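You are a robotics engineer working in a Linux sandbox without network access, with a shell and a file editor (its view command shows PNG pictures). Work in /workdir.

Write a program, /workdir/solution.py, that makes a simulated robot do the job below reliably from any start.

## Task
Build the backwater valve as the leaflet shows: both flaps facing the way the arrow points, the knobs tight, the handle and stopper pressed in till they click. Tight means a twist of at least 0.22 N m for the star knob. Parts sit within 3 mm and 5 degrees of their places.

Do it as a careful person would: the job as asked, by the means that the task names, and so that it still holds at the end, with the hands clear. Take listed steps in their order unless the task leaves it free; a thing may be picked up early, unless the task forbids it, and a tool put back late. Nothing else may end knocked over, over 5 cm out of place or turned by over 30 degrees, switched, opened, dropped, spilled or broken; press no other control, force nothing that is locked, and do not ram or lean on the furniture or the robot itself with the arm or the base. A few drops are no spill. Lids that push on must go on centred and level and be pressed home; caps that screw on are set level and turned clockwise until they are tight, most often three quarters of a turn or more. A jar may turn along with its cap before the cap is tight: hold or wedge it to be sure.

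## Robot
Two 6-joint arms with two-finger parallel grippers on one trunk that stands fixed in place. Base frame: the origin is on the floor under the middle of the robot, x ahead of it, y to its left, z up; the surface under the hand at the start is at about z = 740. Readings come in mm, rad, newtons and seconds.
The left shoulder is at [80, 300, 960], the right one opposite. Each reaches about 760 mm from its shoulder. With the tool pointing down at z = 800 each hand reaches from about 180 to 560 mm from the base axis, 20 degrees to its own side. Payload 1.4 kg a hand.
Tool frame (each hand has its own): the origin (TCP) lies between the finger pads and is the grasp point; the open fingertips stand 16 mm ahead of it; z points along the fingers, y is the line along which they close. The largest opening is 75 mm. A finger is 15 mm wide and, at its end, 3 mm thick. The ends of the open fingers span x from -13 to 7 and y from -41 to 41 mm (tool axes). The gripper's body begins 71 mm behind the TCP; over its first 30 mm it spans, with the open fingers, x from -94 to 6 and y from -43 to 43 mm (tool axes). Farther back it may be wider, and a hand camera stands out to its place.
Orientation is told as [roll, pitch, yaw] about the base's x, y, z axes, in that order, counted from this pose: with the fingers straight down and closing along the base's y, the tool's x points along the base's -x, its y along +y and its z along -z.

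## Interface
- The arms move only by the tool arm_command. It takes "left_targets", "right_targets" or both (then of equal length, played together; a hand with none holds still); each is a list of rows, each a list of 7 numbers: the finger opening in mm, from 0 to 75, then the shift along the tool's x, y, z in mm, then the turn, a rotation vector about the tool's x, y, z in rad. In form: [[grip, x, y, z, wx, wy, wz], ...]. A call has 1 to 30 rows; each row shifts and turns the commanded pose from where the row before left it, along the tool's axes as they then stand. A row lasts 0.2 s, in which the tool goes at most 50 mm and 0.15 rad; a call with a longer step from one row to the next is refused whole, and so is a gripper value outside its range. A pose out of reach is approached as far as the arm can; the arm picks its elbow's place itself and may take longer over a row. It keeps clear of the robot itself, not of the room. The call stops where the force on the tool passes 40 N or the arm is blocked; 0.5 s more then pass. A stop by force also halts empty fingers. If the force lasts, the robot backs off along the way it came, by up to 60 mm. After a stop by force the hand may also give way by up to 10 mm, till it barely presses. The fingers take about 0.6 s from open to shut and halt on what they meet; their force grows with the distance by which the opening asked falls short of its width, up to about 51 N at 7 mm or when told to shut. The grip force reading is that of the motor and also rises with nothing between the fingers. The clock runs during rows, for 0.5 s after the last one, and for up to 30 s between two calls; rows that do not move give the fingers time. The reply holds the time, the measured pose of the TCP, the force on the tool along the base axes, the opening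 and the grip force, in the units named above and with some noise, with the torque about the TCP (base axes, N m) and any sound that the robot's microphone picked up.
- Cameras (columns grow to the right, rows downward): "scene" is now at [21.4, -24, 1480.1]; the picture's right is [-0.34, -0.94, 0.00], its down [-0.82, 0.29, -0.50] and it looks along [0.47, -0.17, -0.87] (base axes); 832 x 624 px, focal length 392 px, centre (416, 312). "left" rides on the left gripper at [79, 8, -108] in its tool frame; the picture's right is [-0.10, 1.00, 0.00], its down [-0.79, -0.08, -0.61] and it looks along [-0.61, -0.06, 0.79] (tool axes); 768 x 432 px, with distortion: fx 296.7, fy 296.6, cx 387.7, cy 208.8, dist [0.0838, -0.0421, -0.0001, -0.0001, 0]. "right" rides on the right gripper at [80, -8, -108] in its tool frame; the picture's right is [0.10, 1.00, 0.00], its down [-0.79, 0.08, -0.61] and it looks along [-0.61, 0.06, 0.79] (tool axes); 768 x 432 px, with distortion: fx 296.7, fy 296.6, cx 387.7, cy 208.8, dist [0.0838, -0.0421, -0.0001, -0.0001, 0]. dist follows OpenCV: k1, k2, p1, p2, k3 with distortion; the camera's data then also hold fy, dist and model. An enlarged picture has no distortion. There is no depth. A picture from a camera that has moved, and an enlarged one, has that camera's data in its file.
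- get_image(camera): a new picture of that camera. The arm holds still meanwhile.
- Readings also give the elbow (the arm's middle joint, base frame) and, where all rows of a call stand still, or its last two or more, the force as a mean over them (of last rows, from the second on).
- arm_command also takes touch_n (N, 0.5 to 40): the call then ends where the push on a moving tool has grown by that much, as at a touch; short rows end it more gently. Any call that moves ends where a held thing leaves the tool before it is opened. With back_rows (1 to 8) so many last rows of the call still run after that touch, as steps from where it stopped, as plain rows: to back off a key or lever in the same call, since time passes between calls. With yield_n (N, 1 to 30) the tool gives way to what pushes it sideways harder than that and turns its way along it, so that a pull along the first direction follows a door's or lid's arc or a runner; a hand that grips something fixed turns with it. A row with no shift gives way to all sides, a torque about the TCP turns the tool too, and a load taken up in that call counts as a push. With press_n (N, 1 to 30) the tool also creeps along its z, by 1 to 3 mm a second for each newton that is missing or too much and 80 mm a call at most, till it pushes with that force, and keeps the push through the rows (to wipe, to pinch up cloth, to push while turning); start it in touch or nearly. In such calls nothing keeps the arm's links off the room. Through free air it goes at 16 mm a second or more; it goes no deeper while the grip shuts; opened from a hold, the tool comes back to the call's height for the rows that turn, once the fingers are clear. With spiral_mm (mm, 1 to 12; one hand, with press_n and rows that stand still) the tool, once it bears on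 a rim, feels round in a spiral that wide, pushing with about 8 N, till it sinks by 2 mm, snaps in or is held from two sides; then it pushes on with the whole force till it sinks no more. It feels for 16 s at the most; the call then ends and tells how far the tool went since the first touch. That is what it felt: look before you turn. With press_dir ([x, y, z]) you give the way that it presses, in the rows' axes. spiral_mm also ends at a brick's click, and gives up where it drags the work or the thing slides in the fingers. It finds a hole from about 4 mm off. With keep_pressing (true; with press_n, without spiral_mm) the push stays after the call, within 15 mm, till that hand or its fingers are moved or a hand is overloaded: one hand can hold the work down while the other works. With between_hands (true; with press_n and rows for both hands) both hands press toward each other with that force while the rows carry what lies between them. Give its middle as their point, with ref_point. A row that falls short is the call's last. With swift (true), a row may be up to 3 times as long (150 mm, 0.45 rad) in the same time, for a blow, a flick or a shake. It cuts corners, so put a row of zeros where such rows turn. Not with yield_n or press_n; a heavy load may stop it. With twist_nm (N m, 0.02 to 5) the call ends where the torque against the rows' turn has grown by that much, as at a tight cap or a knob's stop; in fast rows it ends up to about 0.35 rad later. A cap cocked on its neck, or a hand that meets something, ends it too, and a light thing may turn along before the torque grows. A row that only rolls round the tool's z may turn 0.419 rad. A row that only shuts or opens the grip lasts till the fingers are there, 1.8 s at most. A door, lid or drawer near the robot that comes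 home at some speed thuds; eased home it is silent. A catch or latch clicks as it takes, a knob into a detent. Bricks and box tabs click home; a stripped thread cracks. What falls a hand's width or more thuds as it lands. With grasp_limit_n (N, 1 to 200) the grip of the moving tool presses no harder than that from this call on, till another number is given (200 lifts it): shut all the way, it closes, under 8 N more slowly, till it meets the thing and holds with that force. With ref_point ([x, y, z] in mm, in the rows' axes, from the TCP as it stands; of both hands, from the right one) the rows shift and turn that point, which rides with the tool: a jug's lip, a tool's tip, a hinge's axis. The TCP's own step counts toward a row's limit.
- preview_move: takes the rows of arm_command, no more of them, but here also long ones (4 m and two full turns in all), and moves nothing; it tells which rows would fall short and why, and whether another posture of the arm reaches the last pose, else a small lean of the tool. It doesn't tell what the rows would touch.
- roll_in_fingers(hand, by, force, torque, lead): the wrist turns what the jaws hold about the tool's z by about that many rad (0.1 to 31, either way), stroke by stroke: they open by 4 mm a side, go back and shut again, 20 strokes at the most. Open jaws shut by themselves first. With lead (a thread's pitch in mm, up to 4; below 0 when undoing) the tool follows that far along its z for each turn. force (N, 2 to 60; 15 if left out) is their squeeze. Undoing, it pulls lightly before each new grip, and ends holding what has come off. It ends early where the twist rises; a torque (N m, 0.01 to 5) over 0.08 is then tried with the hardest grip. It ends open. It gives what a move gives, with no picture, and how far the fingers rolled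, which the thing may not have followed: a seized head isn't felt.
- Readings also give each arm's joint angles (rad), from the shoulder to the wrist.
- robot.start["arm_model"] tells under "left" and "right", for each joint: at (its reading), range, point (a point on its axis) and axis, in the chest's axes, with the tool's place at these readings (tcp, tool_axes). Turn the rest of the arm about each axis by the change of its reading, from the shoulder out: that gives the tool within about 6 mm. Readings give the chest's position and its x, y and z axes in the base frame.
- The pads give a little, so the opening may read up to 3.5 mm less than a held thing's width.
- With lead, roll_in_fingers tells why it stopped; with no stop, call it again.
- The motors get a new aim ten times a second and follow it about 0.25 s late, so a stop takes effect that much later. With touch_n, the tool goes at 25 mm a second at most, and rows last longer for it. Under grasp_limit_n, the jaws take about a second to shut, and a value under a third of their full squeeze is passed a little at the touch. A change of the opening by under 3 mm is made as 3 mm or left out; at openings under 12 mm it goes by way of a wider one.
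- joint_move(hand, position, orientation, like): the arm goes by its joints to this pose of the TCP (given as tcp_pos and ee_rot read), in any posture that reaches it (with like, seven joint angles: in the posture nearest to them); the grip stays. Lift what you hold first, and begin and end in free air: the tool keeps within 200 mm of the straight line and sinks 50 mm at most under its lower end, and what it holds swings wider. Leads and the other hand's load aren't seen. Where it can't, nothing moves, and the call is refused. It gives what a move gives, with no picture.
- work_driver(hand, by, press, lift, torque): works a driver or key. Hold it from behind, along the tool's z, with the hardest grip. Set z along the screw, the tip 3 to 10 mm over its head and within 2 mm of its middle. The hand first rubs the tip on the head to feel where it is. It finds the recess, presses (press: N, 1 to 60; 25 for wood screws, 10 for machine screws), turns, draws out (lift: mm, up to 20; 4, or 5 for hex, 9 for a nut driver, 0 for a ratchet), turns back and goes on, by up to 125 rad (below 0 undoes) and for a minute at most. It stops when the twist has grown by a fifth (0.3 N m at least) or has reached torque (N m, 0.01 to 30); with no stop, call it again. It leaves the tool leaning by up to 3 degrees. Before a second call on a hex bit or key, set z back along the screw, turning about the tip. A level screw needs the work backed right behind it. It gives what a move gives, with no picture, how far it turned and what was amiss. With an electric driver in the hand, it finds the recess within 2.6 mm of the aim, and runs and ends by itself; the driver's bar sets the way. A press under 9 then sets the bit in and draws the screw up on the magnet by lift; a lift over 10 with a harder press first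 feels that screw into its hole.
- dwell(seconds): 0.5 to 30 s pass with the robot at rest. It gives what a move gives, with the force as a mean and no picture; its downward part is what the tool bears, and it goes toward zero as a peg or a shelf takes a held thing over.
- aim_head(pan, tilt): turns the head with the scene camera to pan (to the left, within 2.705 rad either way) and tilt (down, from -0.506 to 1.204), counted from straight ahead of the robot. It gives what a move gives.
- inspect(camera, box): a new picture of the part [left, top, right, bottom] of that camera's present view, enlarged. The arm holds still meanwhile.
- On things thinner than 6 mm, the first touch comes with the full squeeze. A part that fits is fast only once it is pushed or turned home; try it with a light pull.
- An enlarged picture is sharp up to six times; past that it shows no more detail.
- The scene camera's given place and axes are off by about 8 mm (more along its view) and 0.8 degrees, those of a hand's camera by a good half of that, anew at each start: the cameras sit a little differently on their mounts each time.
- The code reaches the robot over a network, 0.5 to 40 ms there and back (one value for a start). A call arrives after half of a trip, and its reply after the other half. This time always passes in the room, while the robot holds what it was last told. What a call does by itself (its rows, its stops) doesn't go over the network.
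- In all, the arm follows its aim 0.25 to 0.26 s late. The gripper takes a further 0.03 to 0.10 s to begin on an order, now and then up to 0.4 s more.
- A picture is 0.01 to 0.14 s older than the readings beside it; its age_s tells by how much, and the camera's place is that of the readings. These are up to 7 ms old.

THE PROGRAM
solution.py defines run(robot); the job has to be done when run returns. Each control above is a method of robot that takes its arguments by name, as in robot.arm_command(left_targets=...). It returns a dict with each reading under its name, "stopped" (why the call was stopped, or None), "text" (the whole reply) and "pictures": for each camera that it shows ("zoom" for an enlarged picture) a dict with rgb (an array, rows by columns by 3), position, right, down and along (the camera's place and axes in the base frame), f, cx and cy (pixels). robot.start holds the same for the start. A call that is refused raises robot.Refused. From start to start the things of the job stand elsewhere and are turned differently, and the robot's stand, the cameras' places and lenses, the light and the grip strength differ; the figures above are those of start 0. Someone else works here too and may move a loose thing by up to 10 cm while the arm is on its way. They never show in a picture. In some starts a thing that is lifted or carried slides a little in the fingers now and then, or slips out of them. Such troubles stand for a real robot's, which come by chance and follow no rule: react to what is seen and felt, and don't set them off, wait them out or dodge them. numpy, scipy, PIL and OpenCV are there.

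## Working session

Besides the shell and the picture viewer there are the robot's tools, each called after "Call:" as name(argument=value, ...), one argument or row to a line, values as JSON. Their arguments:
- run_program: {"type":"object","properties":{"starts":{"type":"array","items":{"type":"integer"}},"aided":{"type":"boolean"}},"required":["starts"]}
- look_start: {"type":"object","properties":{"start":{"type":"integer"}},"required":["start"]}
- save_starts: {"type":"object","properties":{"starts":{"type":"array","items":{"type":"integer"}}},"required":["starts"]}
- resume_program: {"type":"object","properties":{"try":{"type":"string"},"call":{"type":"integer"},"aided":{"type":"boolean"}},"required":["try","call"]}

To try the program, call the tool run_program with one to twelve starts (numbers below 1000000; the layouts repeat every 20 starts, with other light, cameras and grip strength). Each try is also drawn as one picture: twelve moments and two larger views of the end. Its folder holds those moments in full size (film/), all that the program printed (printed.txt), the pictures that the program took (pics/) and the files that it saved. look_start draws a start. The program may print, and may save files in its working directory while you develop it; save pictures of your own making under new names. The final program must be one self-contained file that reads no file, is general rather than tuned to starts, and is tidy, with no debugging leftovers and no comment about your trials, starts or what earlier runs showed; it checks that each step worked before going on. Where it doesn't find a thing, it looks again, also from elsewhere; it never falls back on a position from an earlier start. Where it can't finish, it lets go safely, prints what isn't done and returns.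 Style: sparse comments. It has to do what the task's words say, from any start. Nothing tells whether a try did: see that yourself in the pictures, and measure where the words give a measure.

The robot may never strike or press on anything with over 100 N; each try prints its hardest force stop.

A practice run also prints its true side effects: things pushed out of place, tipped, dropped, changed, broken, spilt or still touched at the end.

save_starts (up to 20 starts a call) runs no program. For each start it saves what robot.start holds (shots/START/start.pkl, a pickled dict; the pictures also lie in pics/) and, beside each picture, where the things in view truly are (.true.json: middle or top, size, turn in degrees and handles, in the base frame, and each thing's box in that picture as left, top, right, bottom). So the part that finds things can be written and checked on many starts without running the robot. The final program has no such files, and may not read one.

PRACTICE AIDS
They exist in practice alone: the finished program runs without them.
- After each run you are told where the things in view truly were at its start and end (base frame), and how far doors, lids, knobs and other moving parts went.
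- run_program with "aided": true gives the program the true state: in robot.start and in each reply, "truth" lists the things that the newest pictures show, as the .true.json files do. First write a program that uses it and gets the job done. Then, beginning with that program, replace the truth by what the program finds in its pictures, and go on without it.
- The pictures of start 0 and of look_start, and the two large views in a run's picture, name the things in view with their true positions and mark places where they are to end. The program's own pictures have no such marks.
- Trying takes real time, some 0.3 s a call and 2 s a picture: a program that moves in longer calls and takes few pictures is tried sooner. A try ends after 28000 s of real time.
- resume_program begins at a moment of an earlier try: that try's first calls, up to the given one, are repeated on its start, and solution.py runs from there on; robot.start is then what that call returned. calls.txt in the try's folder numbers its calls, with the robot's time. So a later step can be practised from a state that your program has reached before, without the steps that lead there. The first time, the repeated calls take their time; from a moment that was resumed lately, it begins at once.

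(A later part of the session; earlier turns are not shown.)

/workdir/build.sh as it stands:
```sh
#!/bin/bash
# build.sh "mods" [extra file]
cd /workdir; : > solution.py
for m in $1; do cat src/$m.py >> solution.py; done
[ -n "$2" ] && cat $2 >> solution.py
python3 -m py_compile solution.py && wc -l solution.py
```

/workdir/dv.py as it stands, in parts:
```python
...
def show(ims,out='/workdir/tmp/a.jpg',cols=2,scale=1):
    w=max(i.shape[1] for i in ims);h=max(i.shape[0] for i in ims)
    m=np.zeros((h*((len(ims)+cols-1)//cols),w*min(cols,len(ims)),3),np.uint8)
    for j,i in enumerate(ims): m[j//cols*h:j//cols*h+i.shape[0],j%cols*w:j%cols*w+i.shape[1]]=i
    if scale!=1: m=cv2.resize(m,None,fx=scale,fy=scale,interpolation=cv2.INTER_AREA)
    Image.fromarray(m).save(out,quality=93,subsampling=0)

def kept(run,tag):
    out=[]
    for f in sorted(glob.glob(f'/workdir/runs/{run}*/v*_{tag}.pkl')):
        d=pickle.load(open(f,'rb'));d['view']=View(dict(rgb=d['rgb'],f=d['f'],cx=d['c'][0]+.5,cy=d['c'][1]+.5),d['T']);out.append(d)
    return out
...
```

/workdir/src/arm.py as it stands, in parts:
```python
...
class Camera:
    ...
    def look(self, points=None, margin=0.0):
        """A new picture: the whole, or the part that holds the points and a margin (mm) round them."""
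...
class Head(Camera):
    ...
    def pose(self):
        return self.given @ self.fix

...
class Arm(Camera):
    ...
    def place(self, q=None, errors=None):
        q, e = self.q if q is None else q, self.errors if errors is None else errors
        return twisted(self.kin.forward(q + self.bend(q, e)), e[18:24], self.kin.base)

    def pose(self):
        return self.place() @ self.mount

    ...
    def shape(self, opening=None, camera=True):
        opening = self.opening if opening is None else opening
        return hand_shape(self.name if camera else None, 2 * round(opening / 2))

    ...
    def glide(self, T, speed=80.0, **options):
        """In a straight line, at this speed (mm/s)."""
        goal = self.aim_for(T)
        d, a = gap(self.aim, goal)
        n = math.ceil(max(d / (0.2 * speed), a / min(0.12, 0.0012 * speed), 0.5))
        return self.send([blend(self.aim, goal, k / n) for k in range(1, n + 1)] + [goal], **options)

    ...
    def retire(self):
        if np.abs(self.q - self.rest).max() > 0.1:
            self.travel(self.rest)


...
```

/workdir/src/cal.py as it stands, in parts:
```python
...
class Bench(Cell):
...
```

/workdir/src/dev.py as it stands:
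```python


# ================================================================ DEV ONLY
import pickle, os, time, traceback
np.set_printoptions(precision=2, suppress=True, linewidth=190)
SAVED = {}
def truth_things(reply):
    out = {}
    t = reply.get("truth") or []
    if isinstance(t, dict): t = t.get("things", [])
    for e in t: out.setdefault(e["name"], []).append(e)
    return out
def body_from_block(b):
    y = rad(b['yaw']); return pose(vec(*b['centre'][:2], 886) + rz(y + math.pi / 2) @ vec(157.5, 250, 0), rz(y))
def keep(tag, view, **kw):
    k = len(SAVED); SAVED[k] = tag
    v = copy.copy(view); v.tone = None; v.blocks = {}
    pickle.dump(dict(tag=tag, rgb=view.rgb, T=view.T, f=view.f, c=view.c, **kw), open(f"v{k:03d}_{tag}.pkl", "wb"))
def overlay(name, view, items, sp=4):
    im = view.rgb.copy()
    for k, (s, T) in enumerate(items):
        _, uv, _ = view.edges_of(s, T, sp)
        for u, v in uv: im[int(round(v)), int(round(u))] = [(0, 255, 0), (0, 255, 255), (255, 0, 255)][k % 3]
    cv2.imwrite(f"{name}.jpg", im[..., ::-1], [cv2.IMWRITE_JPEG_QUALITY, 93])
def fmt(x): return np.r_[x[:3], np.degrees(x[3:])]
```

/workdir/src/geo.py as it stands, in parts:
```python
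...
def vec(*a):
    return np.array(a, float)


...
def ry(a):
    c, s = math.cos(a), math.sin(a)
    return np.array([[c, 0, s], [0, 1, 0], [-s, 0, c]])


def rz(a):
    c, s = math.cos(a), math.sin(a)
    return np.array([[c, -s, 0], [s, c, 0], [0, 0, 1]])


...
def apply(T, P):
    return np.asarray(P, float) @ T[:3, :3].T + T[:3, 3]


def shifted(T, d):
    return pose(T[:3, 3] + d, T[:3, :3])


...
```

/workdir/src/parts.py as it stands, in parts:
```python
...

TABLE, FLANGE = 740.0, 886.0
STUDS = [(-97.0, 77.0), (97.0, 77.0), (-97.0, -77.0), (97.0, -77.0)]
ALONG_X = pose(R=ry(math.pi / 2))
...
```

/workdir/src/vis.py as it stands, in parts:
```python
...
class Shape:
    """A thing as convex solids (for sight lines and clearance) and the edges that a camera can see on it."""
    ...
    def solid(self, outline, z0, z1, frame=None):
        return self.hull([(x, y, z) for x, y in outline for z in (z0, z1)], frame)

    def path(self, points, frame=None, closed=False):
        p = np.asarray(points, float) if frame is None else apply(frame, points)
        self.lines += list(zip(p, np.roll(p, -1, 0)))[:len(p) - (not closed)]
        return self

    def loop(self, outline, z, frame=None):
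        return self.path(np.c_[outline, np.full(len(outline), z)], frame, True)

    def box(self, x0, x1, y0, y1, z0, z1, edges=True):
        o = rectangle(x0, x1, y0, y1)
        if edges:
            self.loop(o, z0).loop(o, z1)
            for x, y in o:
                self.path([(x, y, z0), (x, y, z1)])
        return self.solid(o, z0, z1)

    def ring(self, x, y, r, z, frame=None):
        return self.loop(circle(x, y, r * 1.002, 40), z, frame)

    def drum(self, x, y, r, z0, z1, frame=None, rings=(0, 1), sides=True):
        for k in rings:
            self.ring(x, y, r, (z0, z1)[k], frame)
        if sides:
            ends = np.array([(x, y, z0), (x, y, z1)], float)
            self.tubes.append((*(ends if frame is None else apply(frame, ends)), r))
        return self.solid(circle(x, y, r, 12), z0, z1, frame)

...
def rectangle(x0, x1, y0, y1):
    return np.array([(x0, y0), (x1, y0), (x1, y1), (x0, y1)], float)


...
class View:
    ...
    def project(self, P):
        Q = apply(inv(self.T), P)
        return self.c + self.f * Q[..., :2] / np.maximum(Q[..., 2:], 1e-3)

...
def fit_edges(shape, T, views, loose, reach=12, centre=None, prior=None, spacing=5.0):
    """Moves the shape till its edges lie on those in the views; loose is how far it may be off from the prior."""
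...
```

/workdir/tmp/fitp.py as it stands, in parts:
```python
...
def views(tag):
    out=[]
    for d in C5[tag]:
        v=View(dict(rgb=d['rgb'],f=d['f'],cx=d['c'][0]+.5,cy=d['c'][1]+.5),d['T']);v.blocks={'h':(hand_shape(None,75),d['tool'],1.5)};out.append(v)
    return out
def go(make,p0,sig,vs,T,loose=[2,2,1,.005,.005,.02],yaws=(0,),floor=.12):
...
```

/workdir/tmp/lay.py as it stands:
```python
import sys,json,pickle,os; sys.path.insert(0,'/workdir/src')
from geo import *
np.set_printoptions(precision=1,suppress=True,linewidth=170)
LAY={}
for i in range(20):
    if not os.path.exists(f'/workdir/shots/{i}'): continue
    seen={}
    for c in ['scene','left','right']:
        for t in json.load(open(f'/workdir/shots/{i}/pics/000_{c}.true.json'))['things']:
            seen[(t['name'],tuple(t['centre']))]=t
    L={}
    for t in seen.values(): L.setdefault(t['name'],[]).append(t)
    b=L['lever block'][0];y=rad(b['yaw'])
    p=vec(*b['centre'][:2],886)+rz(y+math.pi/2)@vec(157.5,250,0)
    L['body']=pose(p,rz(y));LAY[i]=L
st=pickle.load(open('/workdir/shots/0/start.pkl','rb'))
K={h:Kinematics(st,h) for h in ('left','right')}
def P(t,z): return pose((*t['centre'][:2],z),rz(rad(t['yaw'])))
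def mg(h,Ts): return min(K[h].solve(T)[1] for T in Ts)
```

View /workdir/tmp/a.jpg

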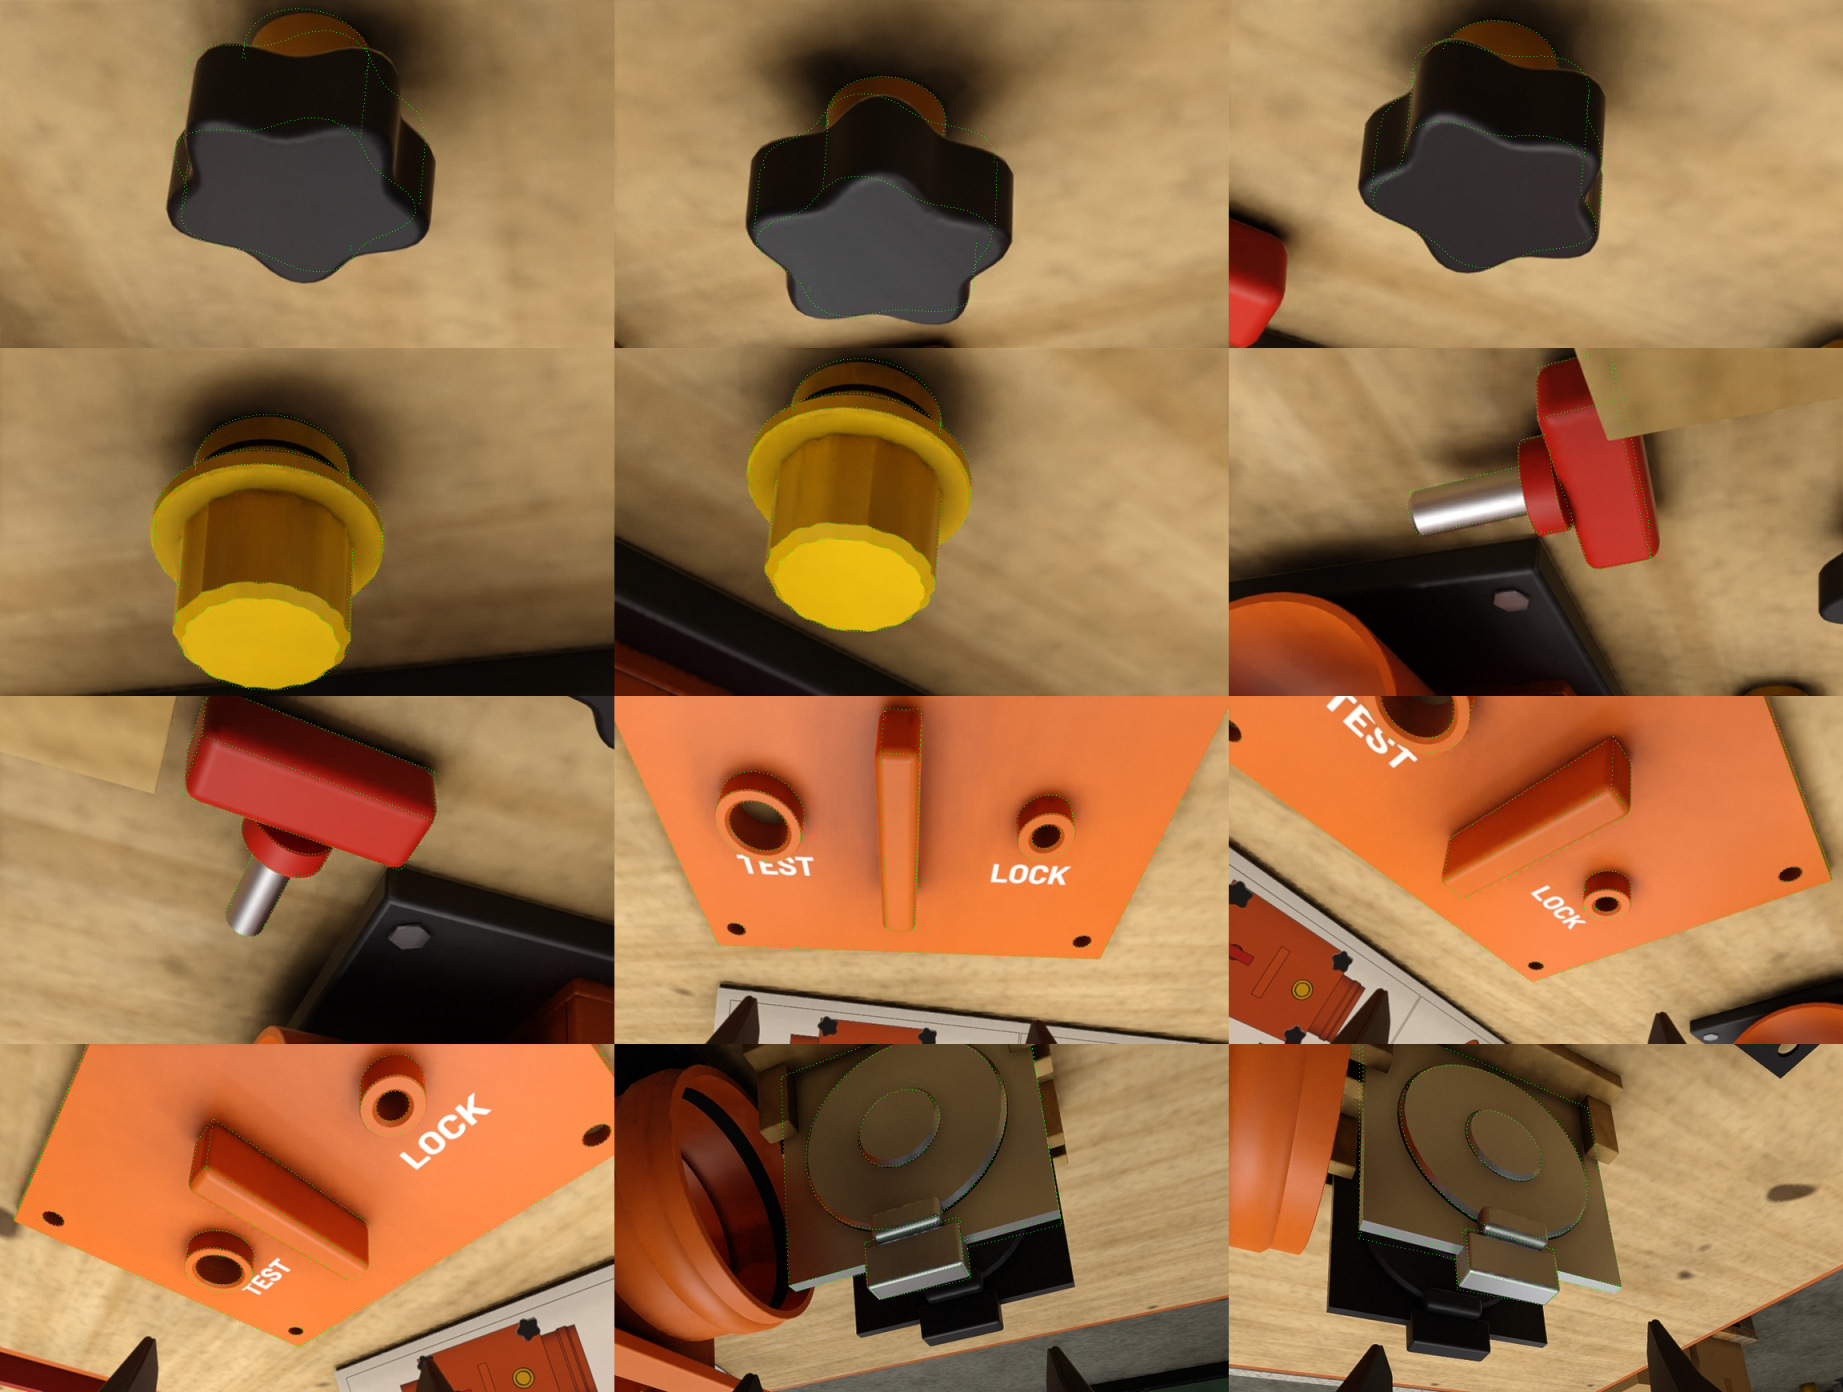

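```bash
cd /workdir && sed -i 's/TABLE, FLANGE = 740.0, 886.0/TABLE, FLANGE = 740.0, 890.0/' src/parts.py && sed -i 's/886) + rz(y + math.pi \/ 2) @ vec(157.5, 250, 0)/890) + rz(y + math.pi \/ 2) @ vec(160, 250, 0)/' src/dev.py && sed -i 's/886)+rz(y+math.pi\/2)@vec(157.5,250,0)/890)+rz(y+math.pi\/2)@vec(160,250,0)/' tmp/lay.py && sed -i 's/^B=d\[.B.\]/B=shifted(d["B"],vec(0,0,4))/; s/^        a.q=d\[.q.\];C=/        d["B"]=shifted(d["B"],vec(0,0,4));a.q=d["q"];C=/; s/^B=shifted(d\["B"\],vec(0,0,4))/B=d["B"]/' tmp/cal3.py && python3 tmp/cal3.py | grep -A0 '\]\] \[' && cat > tmp/fitp2.py <<'E'
__name__='x';exec(open('/workdir/tmp/fitp.py').read())
def body(p):
    fx,fy,ft,ox,oy,sh,s1,s2,rw,ry_,rt,fl,wx,wy,px,py,pz,az,r1,e1,r2,e2=p
    s=Shape()
    for b in ((-fx,fx,oy,fy),(-fx,fx,-fy,-oy),(-fx,-ox,-fy,fy),(ox,fx,-fy,fy)): s.box(*b,-ft,0,False)
    for b in ((-wx,wx,oy,wy),(-wx,wx,-wy,-oy),(-wx,-ox,-wy,wy),(ox,wx,-wy,wy)): s.box(*b,pz,-1,False)
    s.loop(rectangle(-fx,fx,-fy,fy),0).loop(rectangle(-fx,fx,-fy,fy),-ft).loop(rectangle(-ox,ox,-oy,oy),0)
    s.box(-px,px,-py,py,-150,pz,False).loop(rectangle(-px,px,-py,py),-149.5)
    for x,y in STUDS: s.drum(x,y,3.9,0,sh-1,rings=()).ring(x,y,3,sh)
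    for x,y in rectangle(-wx,wx,-wy,wy): s.path([(x,y,pz),(x,y,-ft)])
    s.drum(-az,0,r1,85,e1,ALONG_X,rings=(1,));s.drum(-az,0,r2,-e2,-85,ALONG_X,rings=(0,),sides=False)
    return s
vs=views('cal')+views('body')
p0=[112,92,6,81,63,21,-45,25,6,55,-10,-134,85,67,150,80,-140,-76,55,163,63,165]
ims=go(body,p0,[3]*22,vs,B,floor=.06)
out=[ims[1],ims[10],ims[-1],ims[-2]]
print('knob');out+=go(knob,[17.8,2.2,12,9,5,25.6],[1,1,2,1,2,.1],views('knob'),W@P(L['star knob'][2],740),yaws=np.radians([0,12,24,36,48,60]))[:2]
def gask(p):
    a,b,c,d,hx,hy,r=p
    s=Shape().loop(rectangle(-a,a,-b,b),3).loop(rectangle(-c,c,-d,d),3)
    for x,y in rectangle(-hx,hx,-hy,hy): s.ring(x,y,r,3)
    return s.box(-1,1,-1,1,0,1,False)
print('gasket');out+=go(gask,[110,90,82,64,97,77,5.5],[1,1,2,2,.05,.05,1],views('gasket'),W@P(L['lid gasket'][0],756))
print('gate');out+=go(gate,[118,7,22,108,59,47.5,8,19,11,3],[2]*10,views('gate'),W@P(L['steel flap gate'][0],750)@pose(R=ry(.001)),[2,2,1,.005,.02,.02])[:4]
show(out,cols=3,scale=.8)
E
python3 tmp/fitp2.py
```

```text
 [-0.   -0.06 -0.05 -0.02 -0.09 -0.05]] [-6.17 -4.59 -0.12  0.12 -0.13 -0.32] [ 0.72 -0.12 -0.16 -0.28  0.15 -0.01]
--
 [-0.   -0.03 -0.03 -0.05  0.1   0.28]] [-5.52 -4.6   0.12 -0.04 -0.2  -0.28] [ 1.09 -0.05 -0.11  0.1   0.19 -0.07]
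mad 0.24 support [0.88 0.92 0.85 0.86 0.88 0.89 0.87 0.92 0.87 0.89 0.85 0.89] 
 p [ 111.82   91.82    7.28   79.95   63.03   19.47  -45.     25.      6.     55.    -10.   -134.     85.25   67.91  148.3    78.94 -140.    -75.64   54.94  164.91   59.72
  164.9 ] 
 sd [0.03 0.03 0.03 0.03 0.02 0.05 3.   3.   3.   3.   3.   3.   0.06 0.06 0.17 0.07 3.   0.08 0.05 0.1  0.09 0.09]
  pose [0.12 0.06 0.07 0.   0.   0.01] scatter [0.64 0.77 0.31 0.12 0.13 0.09]
knob
mad 0.46 support [0.72 0.67 0.75] 
 p [17.49  2.64 12.66  9.21  5.73 25.43] 
 sd [0.05 0.01 0.05 0.04 0.05 0.07]
  pose [ 6.32  0.5  -2.32  0.    0.   -0.37] scatter [1.12 1.27 0.19 0.18 0.13 0.04]
gasket
mad 0.21 support [0.92 0.94] 
 p [110.28  90.14  82.27  64.32  96.95  77.05   4.56] 
 sd [0.1  0.1  0.08 0.07 0.05 0.05 0.07]
  pose [ 5.05  1.87 -1.25  0.    0.   -0.36] scatter [1.21 0.36 0.19 0.11 0.12 0.01]
gate
mad 0.78 support [0.68 0.58 0.68 0.62] 
 p [116.37   6.73  21.28 108.06  59.54  47.56   7.92  19.22  10.71   3.17] 
 sd [0.06 0.04 0.06 0.1  0.1  0.05 0.07 0.06 0.09 0.03]
  pose [10.1   0.94 -0.01 -0.    0.06 -0.51] scatter [0.1  0.17 0.53 0.2  0.5  0.51]
```

View /workdir/tmp/a.jpg

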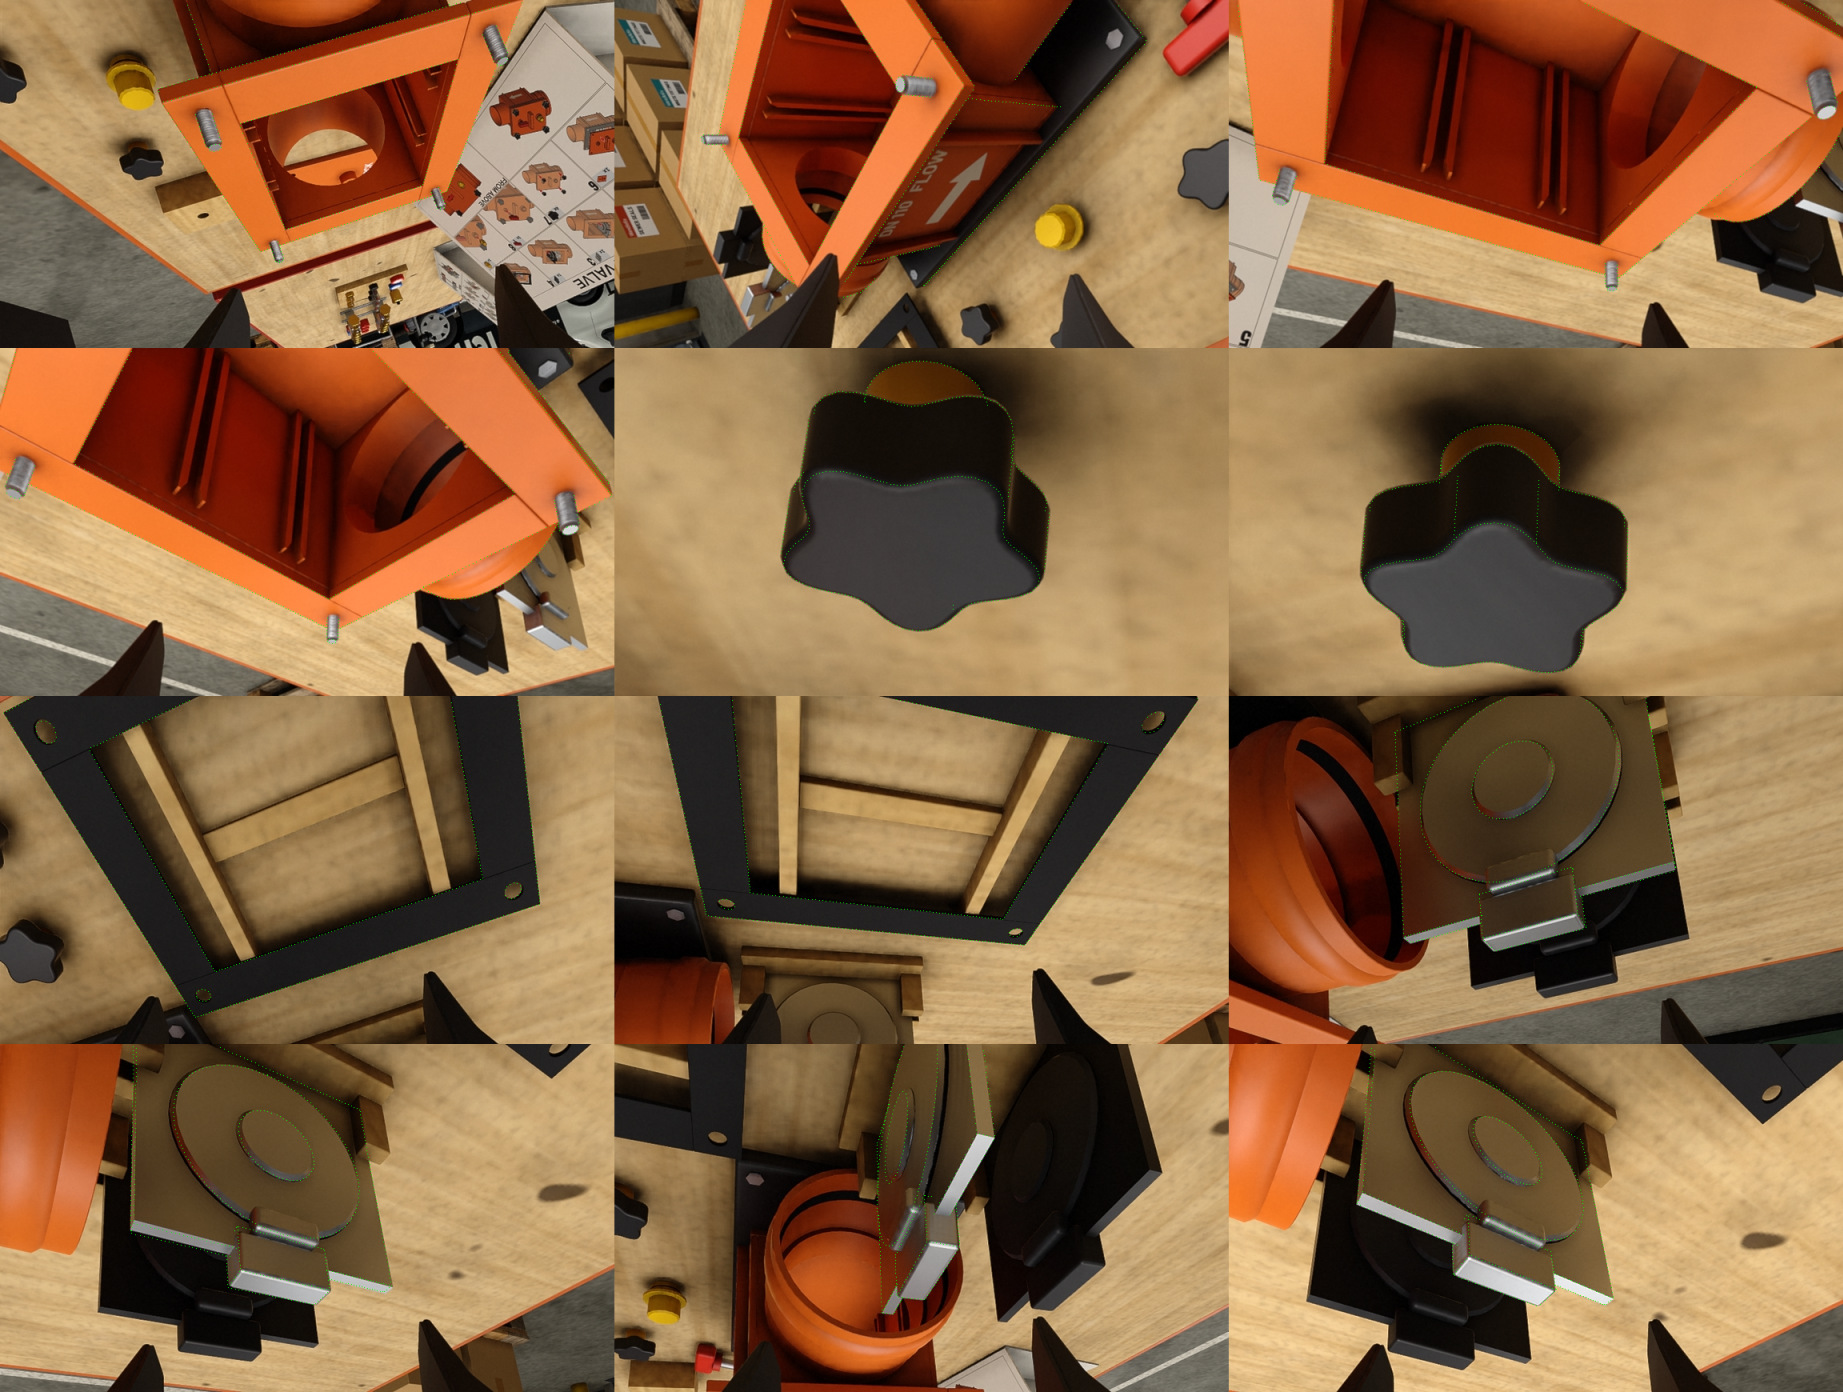

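```bash
cd /workdir && sed -i 's/vec(160, 250, 0)/vec(155, 250, 0)/' src/dev.py && sed -i 's/vec(160,250,0)/vec(155,250,0)/' tmp/lay.py && cat > tmp/fitp3.py <<'E'
__name__='x';exec(open('/workdir/tmp/fitp.py').read())
def body(p):
    s1,s2,gi,go_,yr,fl,rt=p
    s=Shape();fx,fy,ft,ox,oy,wx,wy,pz=111.85,91.85,7.5,80,63,85,68,-140
    for b in ((-fx,fx,oy,fy),(-fx,fx,-fy,-oy),(-fx,-ox,-fy,fy),(ox,fx,-fy,fy)): s.box(*b,-ft,0,False)
    for b in ((-wx,wx,oy,wy),(-wx,wx,-wy,-oy),(-wx,-ox,-wy,wy),(ox,wx,-wy,wy)): s.box(*b,pz,-1,False)
    s.loop(rectangle(-fx,fx,-fy,fy),0).loop(rectangle(-fx,fx,-fy,fy),-ft).loop(rectangle(-ox,ox,-oy,oy),0)
    for x,y in STUDS: s.drum(x,y,3.9,0,18.5,rings=()).ring(x,y,3,19.7)
    for c in (s1,s2):
        for d in (-go_,-gi,gi,go_): s.path([(c+d,yr,fl),(c+d,yr,rt-10)])
    s.path([(-ox,oy,fl),(ox,oy,fl)])
    return s
vs=views('body')
ims=go(body,[-45,25,4.2,7.5,55,-135,-10],[3]*7,vs,B,floor=.04)
for v,im in zip(vs,ims):
    f=fit_edges(body([-45,25,4.2,7.5,55,-135,-10]),B,[v],[3,3,3,.01,.01,.01],12)
    # rectified far wall at y=55
    X,Z=np.meshgrid(np.arange(-70,50,.125),np.arange(5,-145,-.25));uv=v.project(apply(f.T,np.stack([X,np.full(X.shape,55.),Z],-1))).astype(np.float32)
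    r=cv2.remap(v.rgb,uv[...,0],uv[...,1],cv2.INTER_CUBIC);r=(np.clip(r.astype(float)*2,0,255)).astype(np.uint8)
    for x in range(-70,50,5): r[:12+8*(x%10==0),int((x+70)*8)]=(0,255,0)
    for z in range(0,-145,-10): r[int((5-z)*4),:15]=(0,255,0)
    ims.append(r) if len(ims)<4 else 0
show(ims[2:],cols=2)
E
python3 tmp/fitp3.py
```

```text
mad 0.17 support [0.87 0.86] 
 p [ -44.66   25.23    3.3     8.2    55.3  -130.87  -10.  ] 
 sd [0.21 0.1  0.04 0.04 0.35 0.19 3.  ]
  pose [-0.39  0.77  0.24  0.    0.   -0.08] scatter [0.16 0.37 0.34 0.01 0.01 0.05]
```

View /workdir/tmp/a.jpg

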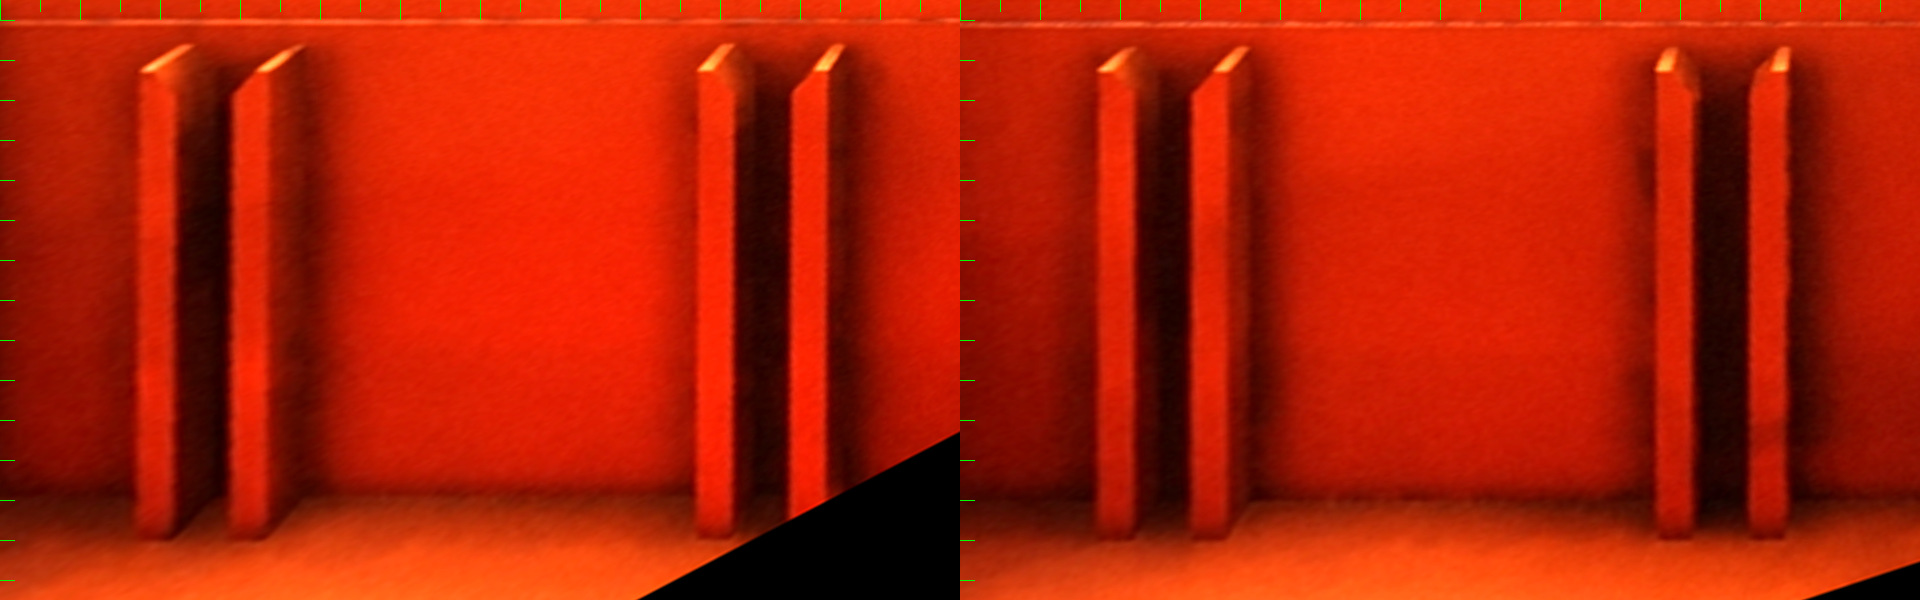

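```bash
cd /workdir && cat > src/parts.py <<'E'


# ---------------------------------------------------------------- the parts

TABLE, FLANGE = 740.0, 890.0
STUDS = [(-97.0, 77.0), (97.0, 77.0), (-97.0, -77.0), (97.0, -77.0)]
STUD_TOP, FLOOR, SLOTS = 20.0, -130.0, (-45.0, 25.0)
TEST, LOCK, BOSS_TOP, BAR = -64.0, 58.0, 20.0, -3.0
FIFTH = 2 * math.pi / 5
ALONG_X = pose(R=ry(math.pi / 2))


def frame_boxes(shape, inner, outer, z0, z1):
    (a, b), (c, d) = inner, outer
    for box in ((-c, c, b, d), (-c, c, -d, -b), (-c, -a, -d, d), (a, c, -d, d)):
        shape.box(*box, z0, z1, False)
    return shape


def flow_marks():
    """What tells the body's ends apart: the arrow on each side and the slots."""
    s = Shape()
    arrow = ((-40, -92), (-40, -105), (12, -105), (12, -115), (43, -98.5), (12, -82), (12, -92))
    for side in (-1, 1):
        s.path([(x, side * 68.2, z) for x, z in arrow], closed=True)
        for slot, x in itertools.product(SLOTS, (-8.2, -3.3, 3.3, 8.2)):
            s.path([(slot + x, side * 55, FLOOR), (slot + x, side * 55, -20)])
    return frame_boxes(frame_boxes(s, (80, 63), (112, 92), -7.5, 0), (80, 63), (85, 68), -140, -1)


def body_shape():
    """Origin in the middle of the flange's top, x along the flow."""
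    s = frame_boxes(frame_boxes(Shape(), (80, 63), (112, 92), -7.5, 0), (80, 63), (85, 68), -140, -1)
    rim = rectangle(-111.85, 111.85, -91.85, 91.85)
    s.loop(rim, 0).loop(rim, -7.4).loop(rectangle(-80, 80, -63, 63), 0)
    s.box(-149, 149, -79, 79, -150, -140, False).loop(rectangle(-149, 149, -79, 79), -149.5)
    for x, y in STUDS:
        s.drum(x, y, 3.9, 0, 18.5, rings=()).ring(x, y, 3, 19.6)
    for x, y in rectangle(-85.2, 85.2, -68, 68):
        s.path([(x, y, -140), (x, y, -8)])
    return s.drum(76, 0, 55, 85, 165, ALONG_X, (1,)).drum(76, 0, 64, -165, -85, ALONG_X, (), False)


def lid_shape():
    s = Shape().box(-111.8, 111.8, -91.8, 91.8, 0.3, 8).box(BAR - 6.6, BAR + 6.6, -43.8, 43.8, 8, 35)
    for x, y in STUDS:
        s.ring(x, y, 4.75, 8)
    s.drum(TEST, 0, 17.7, 8, BOSS_TOP - 0.4).ring(TEST, 0, 12.1, BOSS_TOP - 0.4)
    return s.drum(LOCK, 0, 11.6, 8, BOSS_TOP - 0.4).ring(LOCK, 0, 5.7, BOSS_TOP - 0.4)


def lid_marks():
    """What tells the lid's ends apart."""
    s = lid_shape()
    s.lines = [(a, b) for a, b in s.lines if a[2] > 19 and b[2] > 19 and a[2] < 21]
    return s


def gasket_shape():
    s = frame_boxes(Shape(), (82, 64), (110, 90), 0, 3)
    for z in (0, 3):
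        s.loop(rectangle(-110, 110, -90, 90), z).loop(rectangle(-82, 82, -64, 64), z)
    for x, y in STUDS:
        s.ring(x, y, 4.55, 3)
    return s


def gate_shape():
    """Origin in the middle of the lower edge, x to the flap's side."""
    s = Shape().box(-3, 3, -62, 62, 0, 116).box(-6.7, 6.7, -21.5, 21.5, 108, 129.6).box(3, 12, -16, 16, 98, 109, False)
    return s.drum(-59.5, 0, 47.6, 3, 8, ALONG_X, (1,), False).drum(-59.5, 0, 19.2, 8, 10.7, ALONG_X, (1,), False)


def knob_shape():
    """A lobe lies along x."""
    a = np.arange(60) * math.pi / 30
    star = (17.4 + 2.6 * np.cos(5 * a))[:, None] * np.c_[np.cos(a), np.sin(a)]
    s = Shape().loop(star * 0.977, 25.5).loop(star * 0.982, 12.6).drum(0, 0, 9.15, 0, 12.6, rings=(0,))
    for k in range(5):
        s.solid(np.r_[[(0, 0)], star[np.arange(-6, 7, 2) + 12 * k] * 0.97], 12.8, 25.3)
        s.drum(14.3, 0, 5.7, 13.6, 24.5, pose(R=rz(k * FIFTH)), ())
    return s


def handle_shape():
    """Origin at the end of the shaft, the bar along x."""
    return Shape().drum(0, 0, 5.4, 0, 31, rings=(0,)).drum(0, 0, 11, 31, 39).box(-26.7, 26.7, -7.4, 7.4, 40.2, 56.7)


def stopper_shape():
    s = Shape().drum(0, 0, 11.9, 0, 11.5, rings=(0,)).drum(0, 0, 17.5, 11.5, 14.1)
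    return s.drum(0, 0, 12.9, 14.1, 30.5, rings=(1,)).ring(0, 0, 11.4, 32)


def rack_shape():
    s = Shape().box(-60, 60, -70, 70, 0, 10)
    for x, dx, y in itertools.product((-35, 35), (-9, 9), (-61.5, 61.5)):
        s.box(x + dx - 5, x + dx + 5, y - 8.5, y + 8.5, 10, 45, False)
    return s


BODY, FLOW_MARKS, LID, LID_MARKS, GASKET = body_shape(), flow_marks(), lid_shape(), lid_marks(), gasket_shape()
GATE, KNOB, HANDLE, STOPPER, RACK = gate_shape(), knob_shape(), handle_shape(), stopper_shape(), rack_shape()
BLOCK = Shape().box(-35, 35, -35, 35, 0, 34).ring(0, 0, 7, 34)
REST = Shape().box(-65, -55, -88, 88, 0, 16, False).box(55, 65, -88, 88, 0, 16, False).box(-55, 55, -10, 10, 0, 16, False)
E
cat > tmp/e2.py <<'E'

def run(robot):
    c = Bench(robot)
    for a in c.arms:
        a.glide(shifted(a.place(), vec(-40, 0, 130)), 200)
    for a in c.arms:
        a.retire()
    keep('wide', c.head.look(), q=[a.q for a in c.arms], head=c.head.angles)
E
./build.sh "geo vis parts hand arm cal dev" tmp/e2.py
```

```text
1046 solution.py
```

Call:
run_program(
  starts=[0,4,13,14,15,5],
  aided=true,
)

```text
start 0: the program ran to its end; ended at 11 s after 5 calls; force stops 0; side effects: none; picture: runs/006_start0/film.png
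truly, at the start (base frame, mm): steel flap gate middle [507.0, 26.0, 815.0], turned 149.0 degrees; black flap gate middle [567.0, -10.0, 815.0], turned 149.0 degrees; lid gasket middle [316.0, -26.0, 757.0], turned -89.0 degrees; backwater valve lid middle [491.0, -680.0, 758.0], turned -89.0 degrees; star knob middle [324.0, -227.0, 753.0], turned 170.0 degrees; star knob middle [346.0, -496.0, 753.0], turned -99.0 degrees; star knob middle [633.0, -273.0, 753.0], turned 78.0 degrees; star knob middle [340.0, -401.0, 753.0], turned -122.0 degrees; locking handle middle [270.0, -476.0, 752.0], turned -80.0 degrees; gasket rest middle [316.0, -26.0, 748.0], turned -89.0 degrees; lever block middle [315.0, -590.0, 757.0], turned -90.0 degrees; gate rack middle [541.0, 6.0, 762.0], turned -31.0 degrees
truly, at the end (base frame, mm): steel flap gate middle [507.0, 26.0, 815.0], turned 149.0 degrees; black flap gate middle [567.0, -10.0, 815.0], turned 149.0 degrees; lid gasket middle [316.0, -26.0, 757.0], turned -89.0 degrees; backwater valve lid middle [491.0, -680.0, 758.0], turned -89.0 degrees; star knob middle [324.0, -227.0, 753.0], turned 170.0 degrees; star knob middle [346.0, -496.0, 753.0], turned -99.0 degrees; star knob middle [633.0, -273.0, 753.0], turned 78.0 degrees; star knob middle [340.0, -401.0, 753.0], turned -122.0 degrees; locking handle middle [270.0, -476.0, 752.0], turned -80.0 degrees; test stopper middle [345.0, -720.0, 756.0], turned -109.0 degrees; lever block middle [315.0, -590.0, 757.0], turned -90.0 degrees

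start 4: the program ran to its end; ended at 8 s after 5 calls; force stops 0; side effects: none; picture: runs/006_start4/film.png
truly, at the start (base frame, mm): steel flap gate middle [273.0, 640.0, 815.0], turned -157.0 degrees; black flap gate middle [338.0, 668.0, 815.0], turned -157.0 degrees; lid gasket middle [155.0, 467.0, 757.0], turned -27.0 degrees; backwater valve lid middle [672.0, 136.0, 758.0], turned 129.0 degrees; star knob middle [441.0, 176.0, 753.0], turned 56.0 degrees; star knob middle [344.0, 135.0, 753.0], turned -94.0 degrees; star knob middle [264.0, 307.0, 753.0], turned 86.0 degrees; locking handle middle [459.0, 26.0, 752.0], turned -146.0 degrees; test stopper middle [621.0, -30.0, 756.0], turned 175.0 degrees; lever block middle [499.0, 88.0, 757.0], turned -45.0 degrees; backwater valve leaflet middle [845.0, 381.0, 873.0], turned -56.0 degrees; gasket rest middle [155.0, 467.0, 748.0], turned -27.0 degrees
truly, at the end (base frame, mm): steel flap gate middle [273.0, 640.0, 815.0], turned -157.0 degrees; black flap gate middle [338.0, 668.0, 815.0], turned -157.0 degrees; lid gasket middle [155.0, 467.0, 757.0], turned -27.0 degrees; backwater valve lid middle [672.0, 136.0, 758.0], turned 129.0 degrees; star knob middle [441.0, 176.0, 753.0], turned 56.0 degrees; star knob middle [344.0, 135.0, 753.0], turned -94.0 degrees; star knob middle [264.0, 307.0, 753.0], turned 86.0 degrees; locking handle middle [459.0, 26.0, 752.0], turned -146.0 degrees; test stopper middle [621.0, -30.0, 756.0], turned 175.0 degrees; lever block middle [499.0, 88.0, 757.0], turned -45.0 degrees; backwater valve leaflet middle [845.0, 381.0, 873.0], turned -56.0 degrees

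start 13: the program ran to its end; ended at 11 s after 5 calls; force stops 0; side effects: none; picture: runs/006_start13/film.png
truly, at the start (base frame, mm): steel flap gate middle [223.0, 718.0, 815.0], turned -123.0 degrees; black flap gate middle [261.0, 777.0, 815.0], turned -123.0 degrees; lid gasket middle [61.0, 534.0, 757.0], turned -39.0 degrees; backwater valve lid middle [593.0, 235.0, 758.0], turned -46.0 degrees; star knob middle [319.0, 292.0, 753.0], turned 9.0 degrees; star knob middle [351.0, 638.0, 753.0], turned -161.0 degrees; star knob middle [334.0, 152.0, 753.0], turned -44.0 degrees; locking handle middle [675.0, 64.0, 752.0], turned 42.0 degrees; test stopper middle [474.0, 64.0, 756.0], turned -63.0 degrees; lever block middle [428.0, 159.0, 757.0], turned -45.0 degrees; backwater valve leaflet middle [760.0, 456.0, 873.0], turned -62.0 degrees
truly, at the end (base frame, mm): steel flap gate middle [223.0, 718.0, 815.0], turned -123.0 degrees; black flap gate middle [261.0, 777.0, 815.0], turned -123.0 degrees; lid gasket middle [61.0, 534.0, 757.0], turned -39.0 degrees; backwater valve lid middle [593.0, 235.0, 758.0], turned -46.0 degrees; star knob middle [228.0, 392.0, 753.0], turned -59.0 degrees; star knob middle [319.0, 292.0, 753.0], turned 9.0 degrees; star knob middle [351.0, 638.0, 753.0], turned -161.0 degrees; star knob middle [334.0, 152.0, 753.0], turned -44.0 degrees; locking handle middle [675.0, 64.0, 752.0], turned 42.0 degrees; test stopper middle [474.0, 64.0, 756.0], turned -63.0 degrees; gate rack middle [245.0, 751.0, 762.0], turned 57.0 degrees

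start 14: the program ran to its end; ended at 11 s after 5 calls; force stops 0; side effects: none; picture: runs/006_start14/film.png
truly, at the start (base frame, mm): steel flap gate middle [500.0, 593.0, 815.0], turned -167.0 degrees; black flap gate middle [569.0, 609.0, 815.0], turned -167.0 degrees; lid gasket middle [340.0, 597.0, 757.0], turned -92.0 degrees; backwater valve lid middle [484.0, -93.0, 758.0], turned -93.0 degrees; star knob middle [268.0, 375.0, 753.0], turned 85.0 degrees; star knob middle [332.0, 159.0, 753.0], turned -63.0 degrees; star knob middle [657.0, 266.0, 753.0], turned 53.0 degrees; star knob middle [289.0, 83.0, 753.0], turned 168.0 degrees; locking handle middle [298.0, -141.0, 752.0], turned -152.0 degrees; test stopper middle [230.0, -48.0, 756.0], turned 69.0 degrees; gasket rest middle [340.0, 597.0, 748.0], turned -92.0 degrees; lever block middle [315.0, 10.0, 757.0], turned -90.0 degrees; gate rack middle [539.0, 602.0, 762.0], turned 13.0 degrees; backwater valve leaflet middle [770.0, -83.0, 873.0], turned -108.0 degrees
truly, at the end (base frame, mm): steel flap gate middle [500.0, 593.0, 815.0], turned -167.0 degrees; black flap gate middle [569.0, 609.0, 815.0], turned -167.0 degrees; lid gasket middle [340.0, 597.0, 757.0], turned -92.0 degrees; backwater valve lid middle [484.0, -93.0, 758.0], turned -93.0 degrees; star knob middle [268.0, 375.0, 753.0], turned 85.0 degrees; star knob middle [332.0, 159.0, 753.0], turned -63.0 degrees; star knob middle [289.0, 83.0, 753.0], turned 168.0 degrees; locking handle middle [298.0, -141.0, 752.0], turned -152.0 degrees; test stopper middle [230.0, -48.0, 756.0], turned 69.0 degrees; gasket rest middle [340.0, 597.0, 748.0], turned -92.0 degrees

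start 15: the program ran to its end; ended at 11 s after 5 calls; force stops 0; side effects: none; picture: runs/006_start15/film.png
truly, at the start (base frame, mm): steel flap gate middle [653.0, -296.0, 815.0], turned 144.0 degrees; black flap gate middle [709.0, -337.0, 815.0], turned 144.0 degrees; lid gasket middle [506.0, -167.0, 757.0], turned -166.0 degrees; backwater valve lid middle [133.0, -705.0, 758.0], turned -140.0 degrees; star knob middle [291.0, -312.0, 753.0], turned 1.0 degrees; star knob middle [233.0, -264.0, 753.0], turned 58.0 degrees; star knob middle [203.0, -335.0, 753.0], turned 76.0 degrees; locking handle middle [352.0, -625.0, 752.0], turned 61.0 degrees; test stopper middle [-28.0, -609.0, 756.0], turned -125.0 degrees; lever block middle [88.0, -499.0, 757.0], turned -135.0 degrees; backwater valve leaflet middle [381.0, -843.0, 873.0], turned -143.0 degrees
truly, at the end (base frame, mm): steel flap gate middle [653.0, -296.0, 815.0], turned 144.0 degrees; black flap gate middle [709.0, -337.0, 815.0], turned 144.0 degrees; lid gasket middle [506.0, -167.0, 757.0], turned -166.0 degrees; backwater valve lid middle [133.0, -705.0, 758.0], turned -140.0 degrees; star knob middle [291.0, -312.0, 753.0], turned 1.0 degrees; star knob middle [233.0, -264.0, 753.0], turned 58.0 degrees; star knob middle [203.0, -335.0, 753.0], turned 76.0 degrees; locking handle middle [352.0, -625.0, 752.0], turned 61.0 degrees; test stopper middle [-28.0, -609.0, 756.0], turned -125.0 degrees

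start 5: the program ran to its end; ended at 11 s after 5 calls; force stops 0; side effects: none; picture: runs/006_start5/film.png
truly, at the start (base frame, mm): steel flap gate middle [705.0, 171.0, 815.0], turned 176.0 degrees; black flap gate middle [775.0, 165.0, 815.0], turned 176.0 degrees; lid gasket middle [472.0, 269.0, 757.0], turned -125.0 degrees; backwater valve lid middle [589.0, -345.0, 758.0], turned -85.0 degrees; star knob middle [438.0, 7.0, 753.0], turned 137.0 degrees; star knob middle [363.0, 49.0, 753.0], turned 168.0 degrees; star knob middle [384.0, -67.0, 753.0], turned -121.0 degrees; star knob middle [395.0, -482.0, 753.0], turned 6.0 degrees; locking handle middle [355.0, -208.0, 752.0], turned 153.0 degrees; test stopper middle [446.0, -192.0, 756.0], turned -176.0 degrees; lever block middle [415.0, -290.0, 757.0], turned -90.0 degrees; gasket rest middle [472.0, 269.0, 748.0], turned -125.0 degrees; gate rack middle [745.0, 168.0, 762.0], turned -4.0 degrees
truly, at the end (base frame, mm): steel flap gate middle [705.0, 171.0, 815.0], turned 176.0 degrees; black flap gate middle [775.0, 165.0, 815.0], turned 176.0 degrees; lid gasket middle [472.0, 269.0, 757.0], turned -125.0 degrees; backwater valve lid middle [589.0, -345.0, 758.0], turned -85.0 degrees; star knob middle [438.0, 7.0, 753.0], turned 137.0 degrees; star knob middle [363.0, 49.0, 753.0], turned 168.0 degrees; star knob middle [384.0, -67.0, 753.0], turned -121.0 degrees; star knob middle [395.0, -482.0, 753.0], turned 6.0 degrees; locking handle middle [355.0, -208.0, 752.0], turned 153.0 degrees; test stopper middle [446.0, -192.0, 756.0], turned -176.0 degrees
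```

```bash
cd /workdir && cat > tmp/t.py <<'E'
exec(open('/workdir/dv.py').read())
show([d['rgb'] for d in kept('006','wide')],cols=3,scale=.78)
E
python3 tmp/t.py
```

```text
(no output)
```

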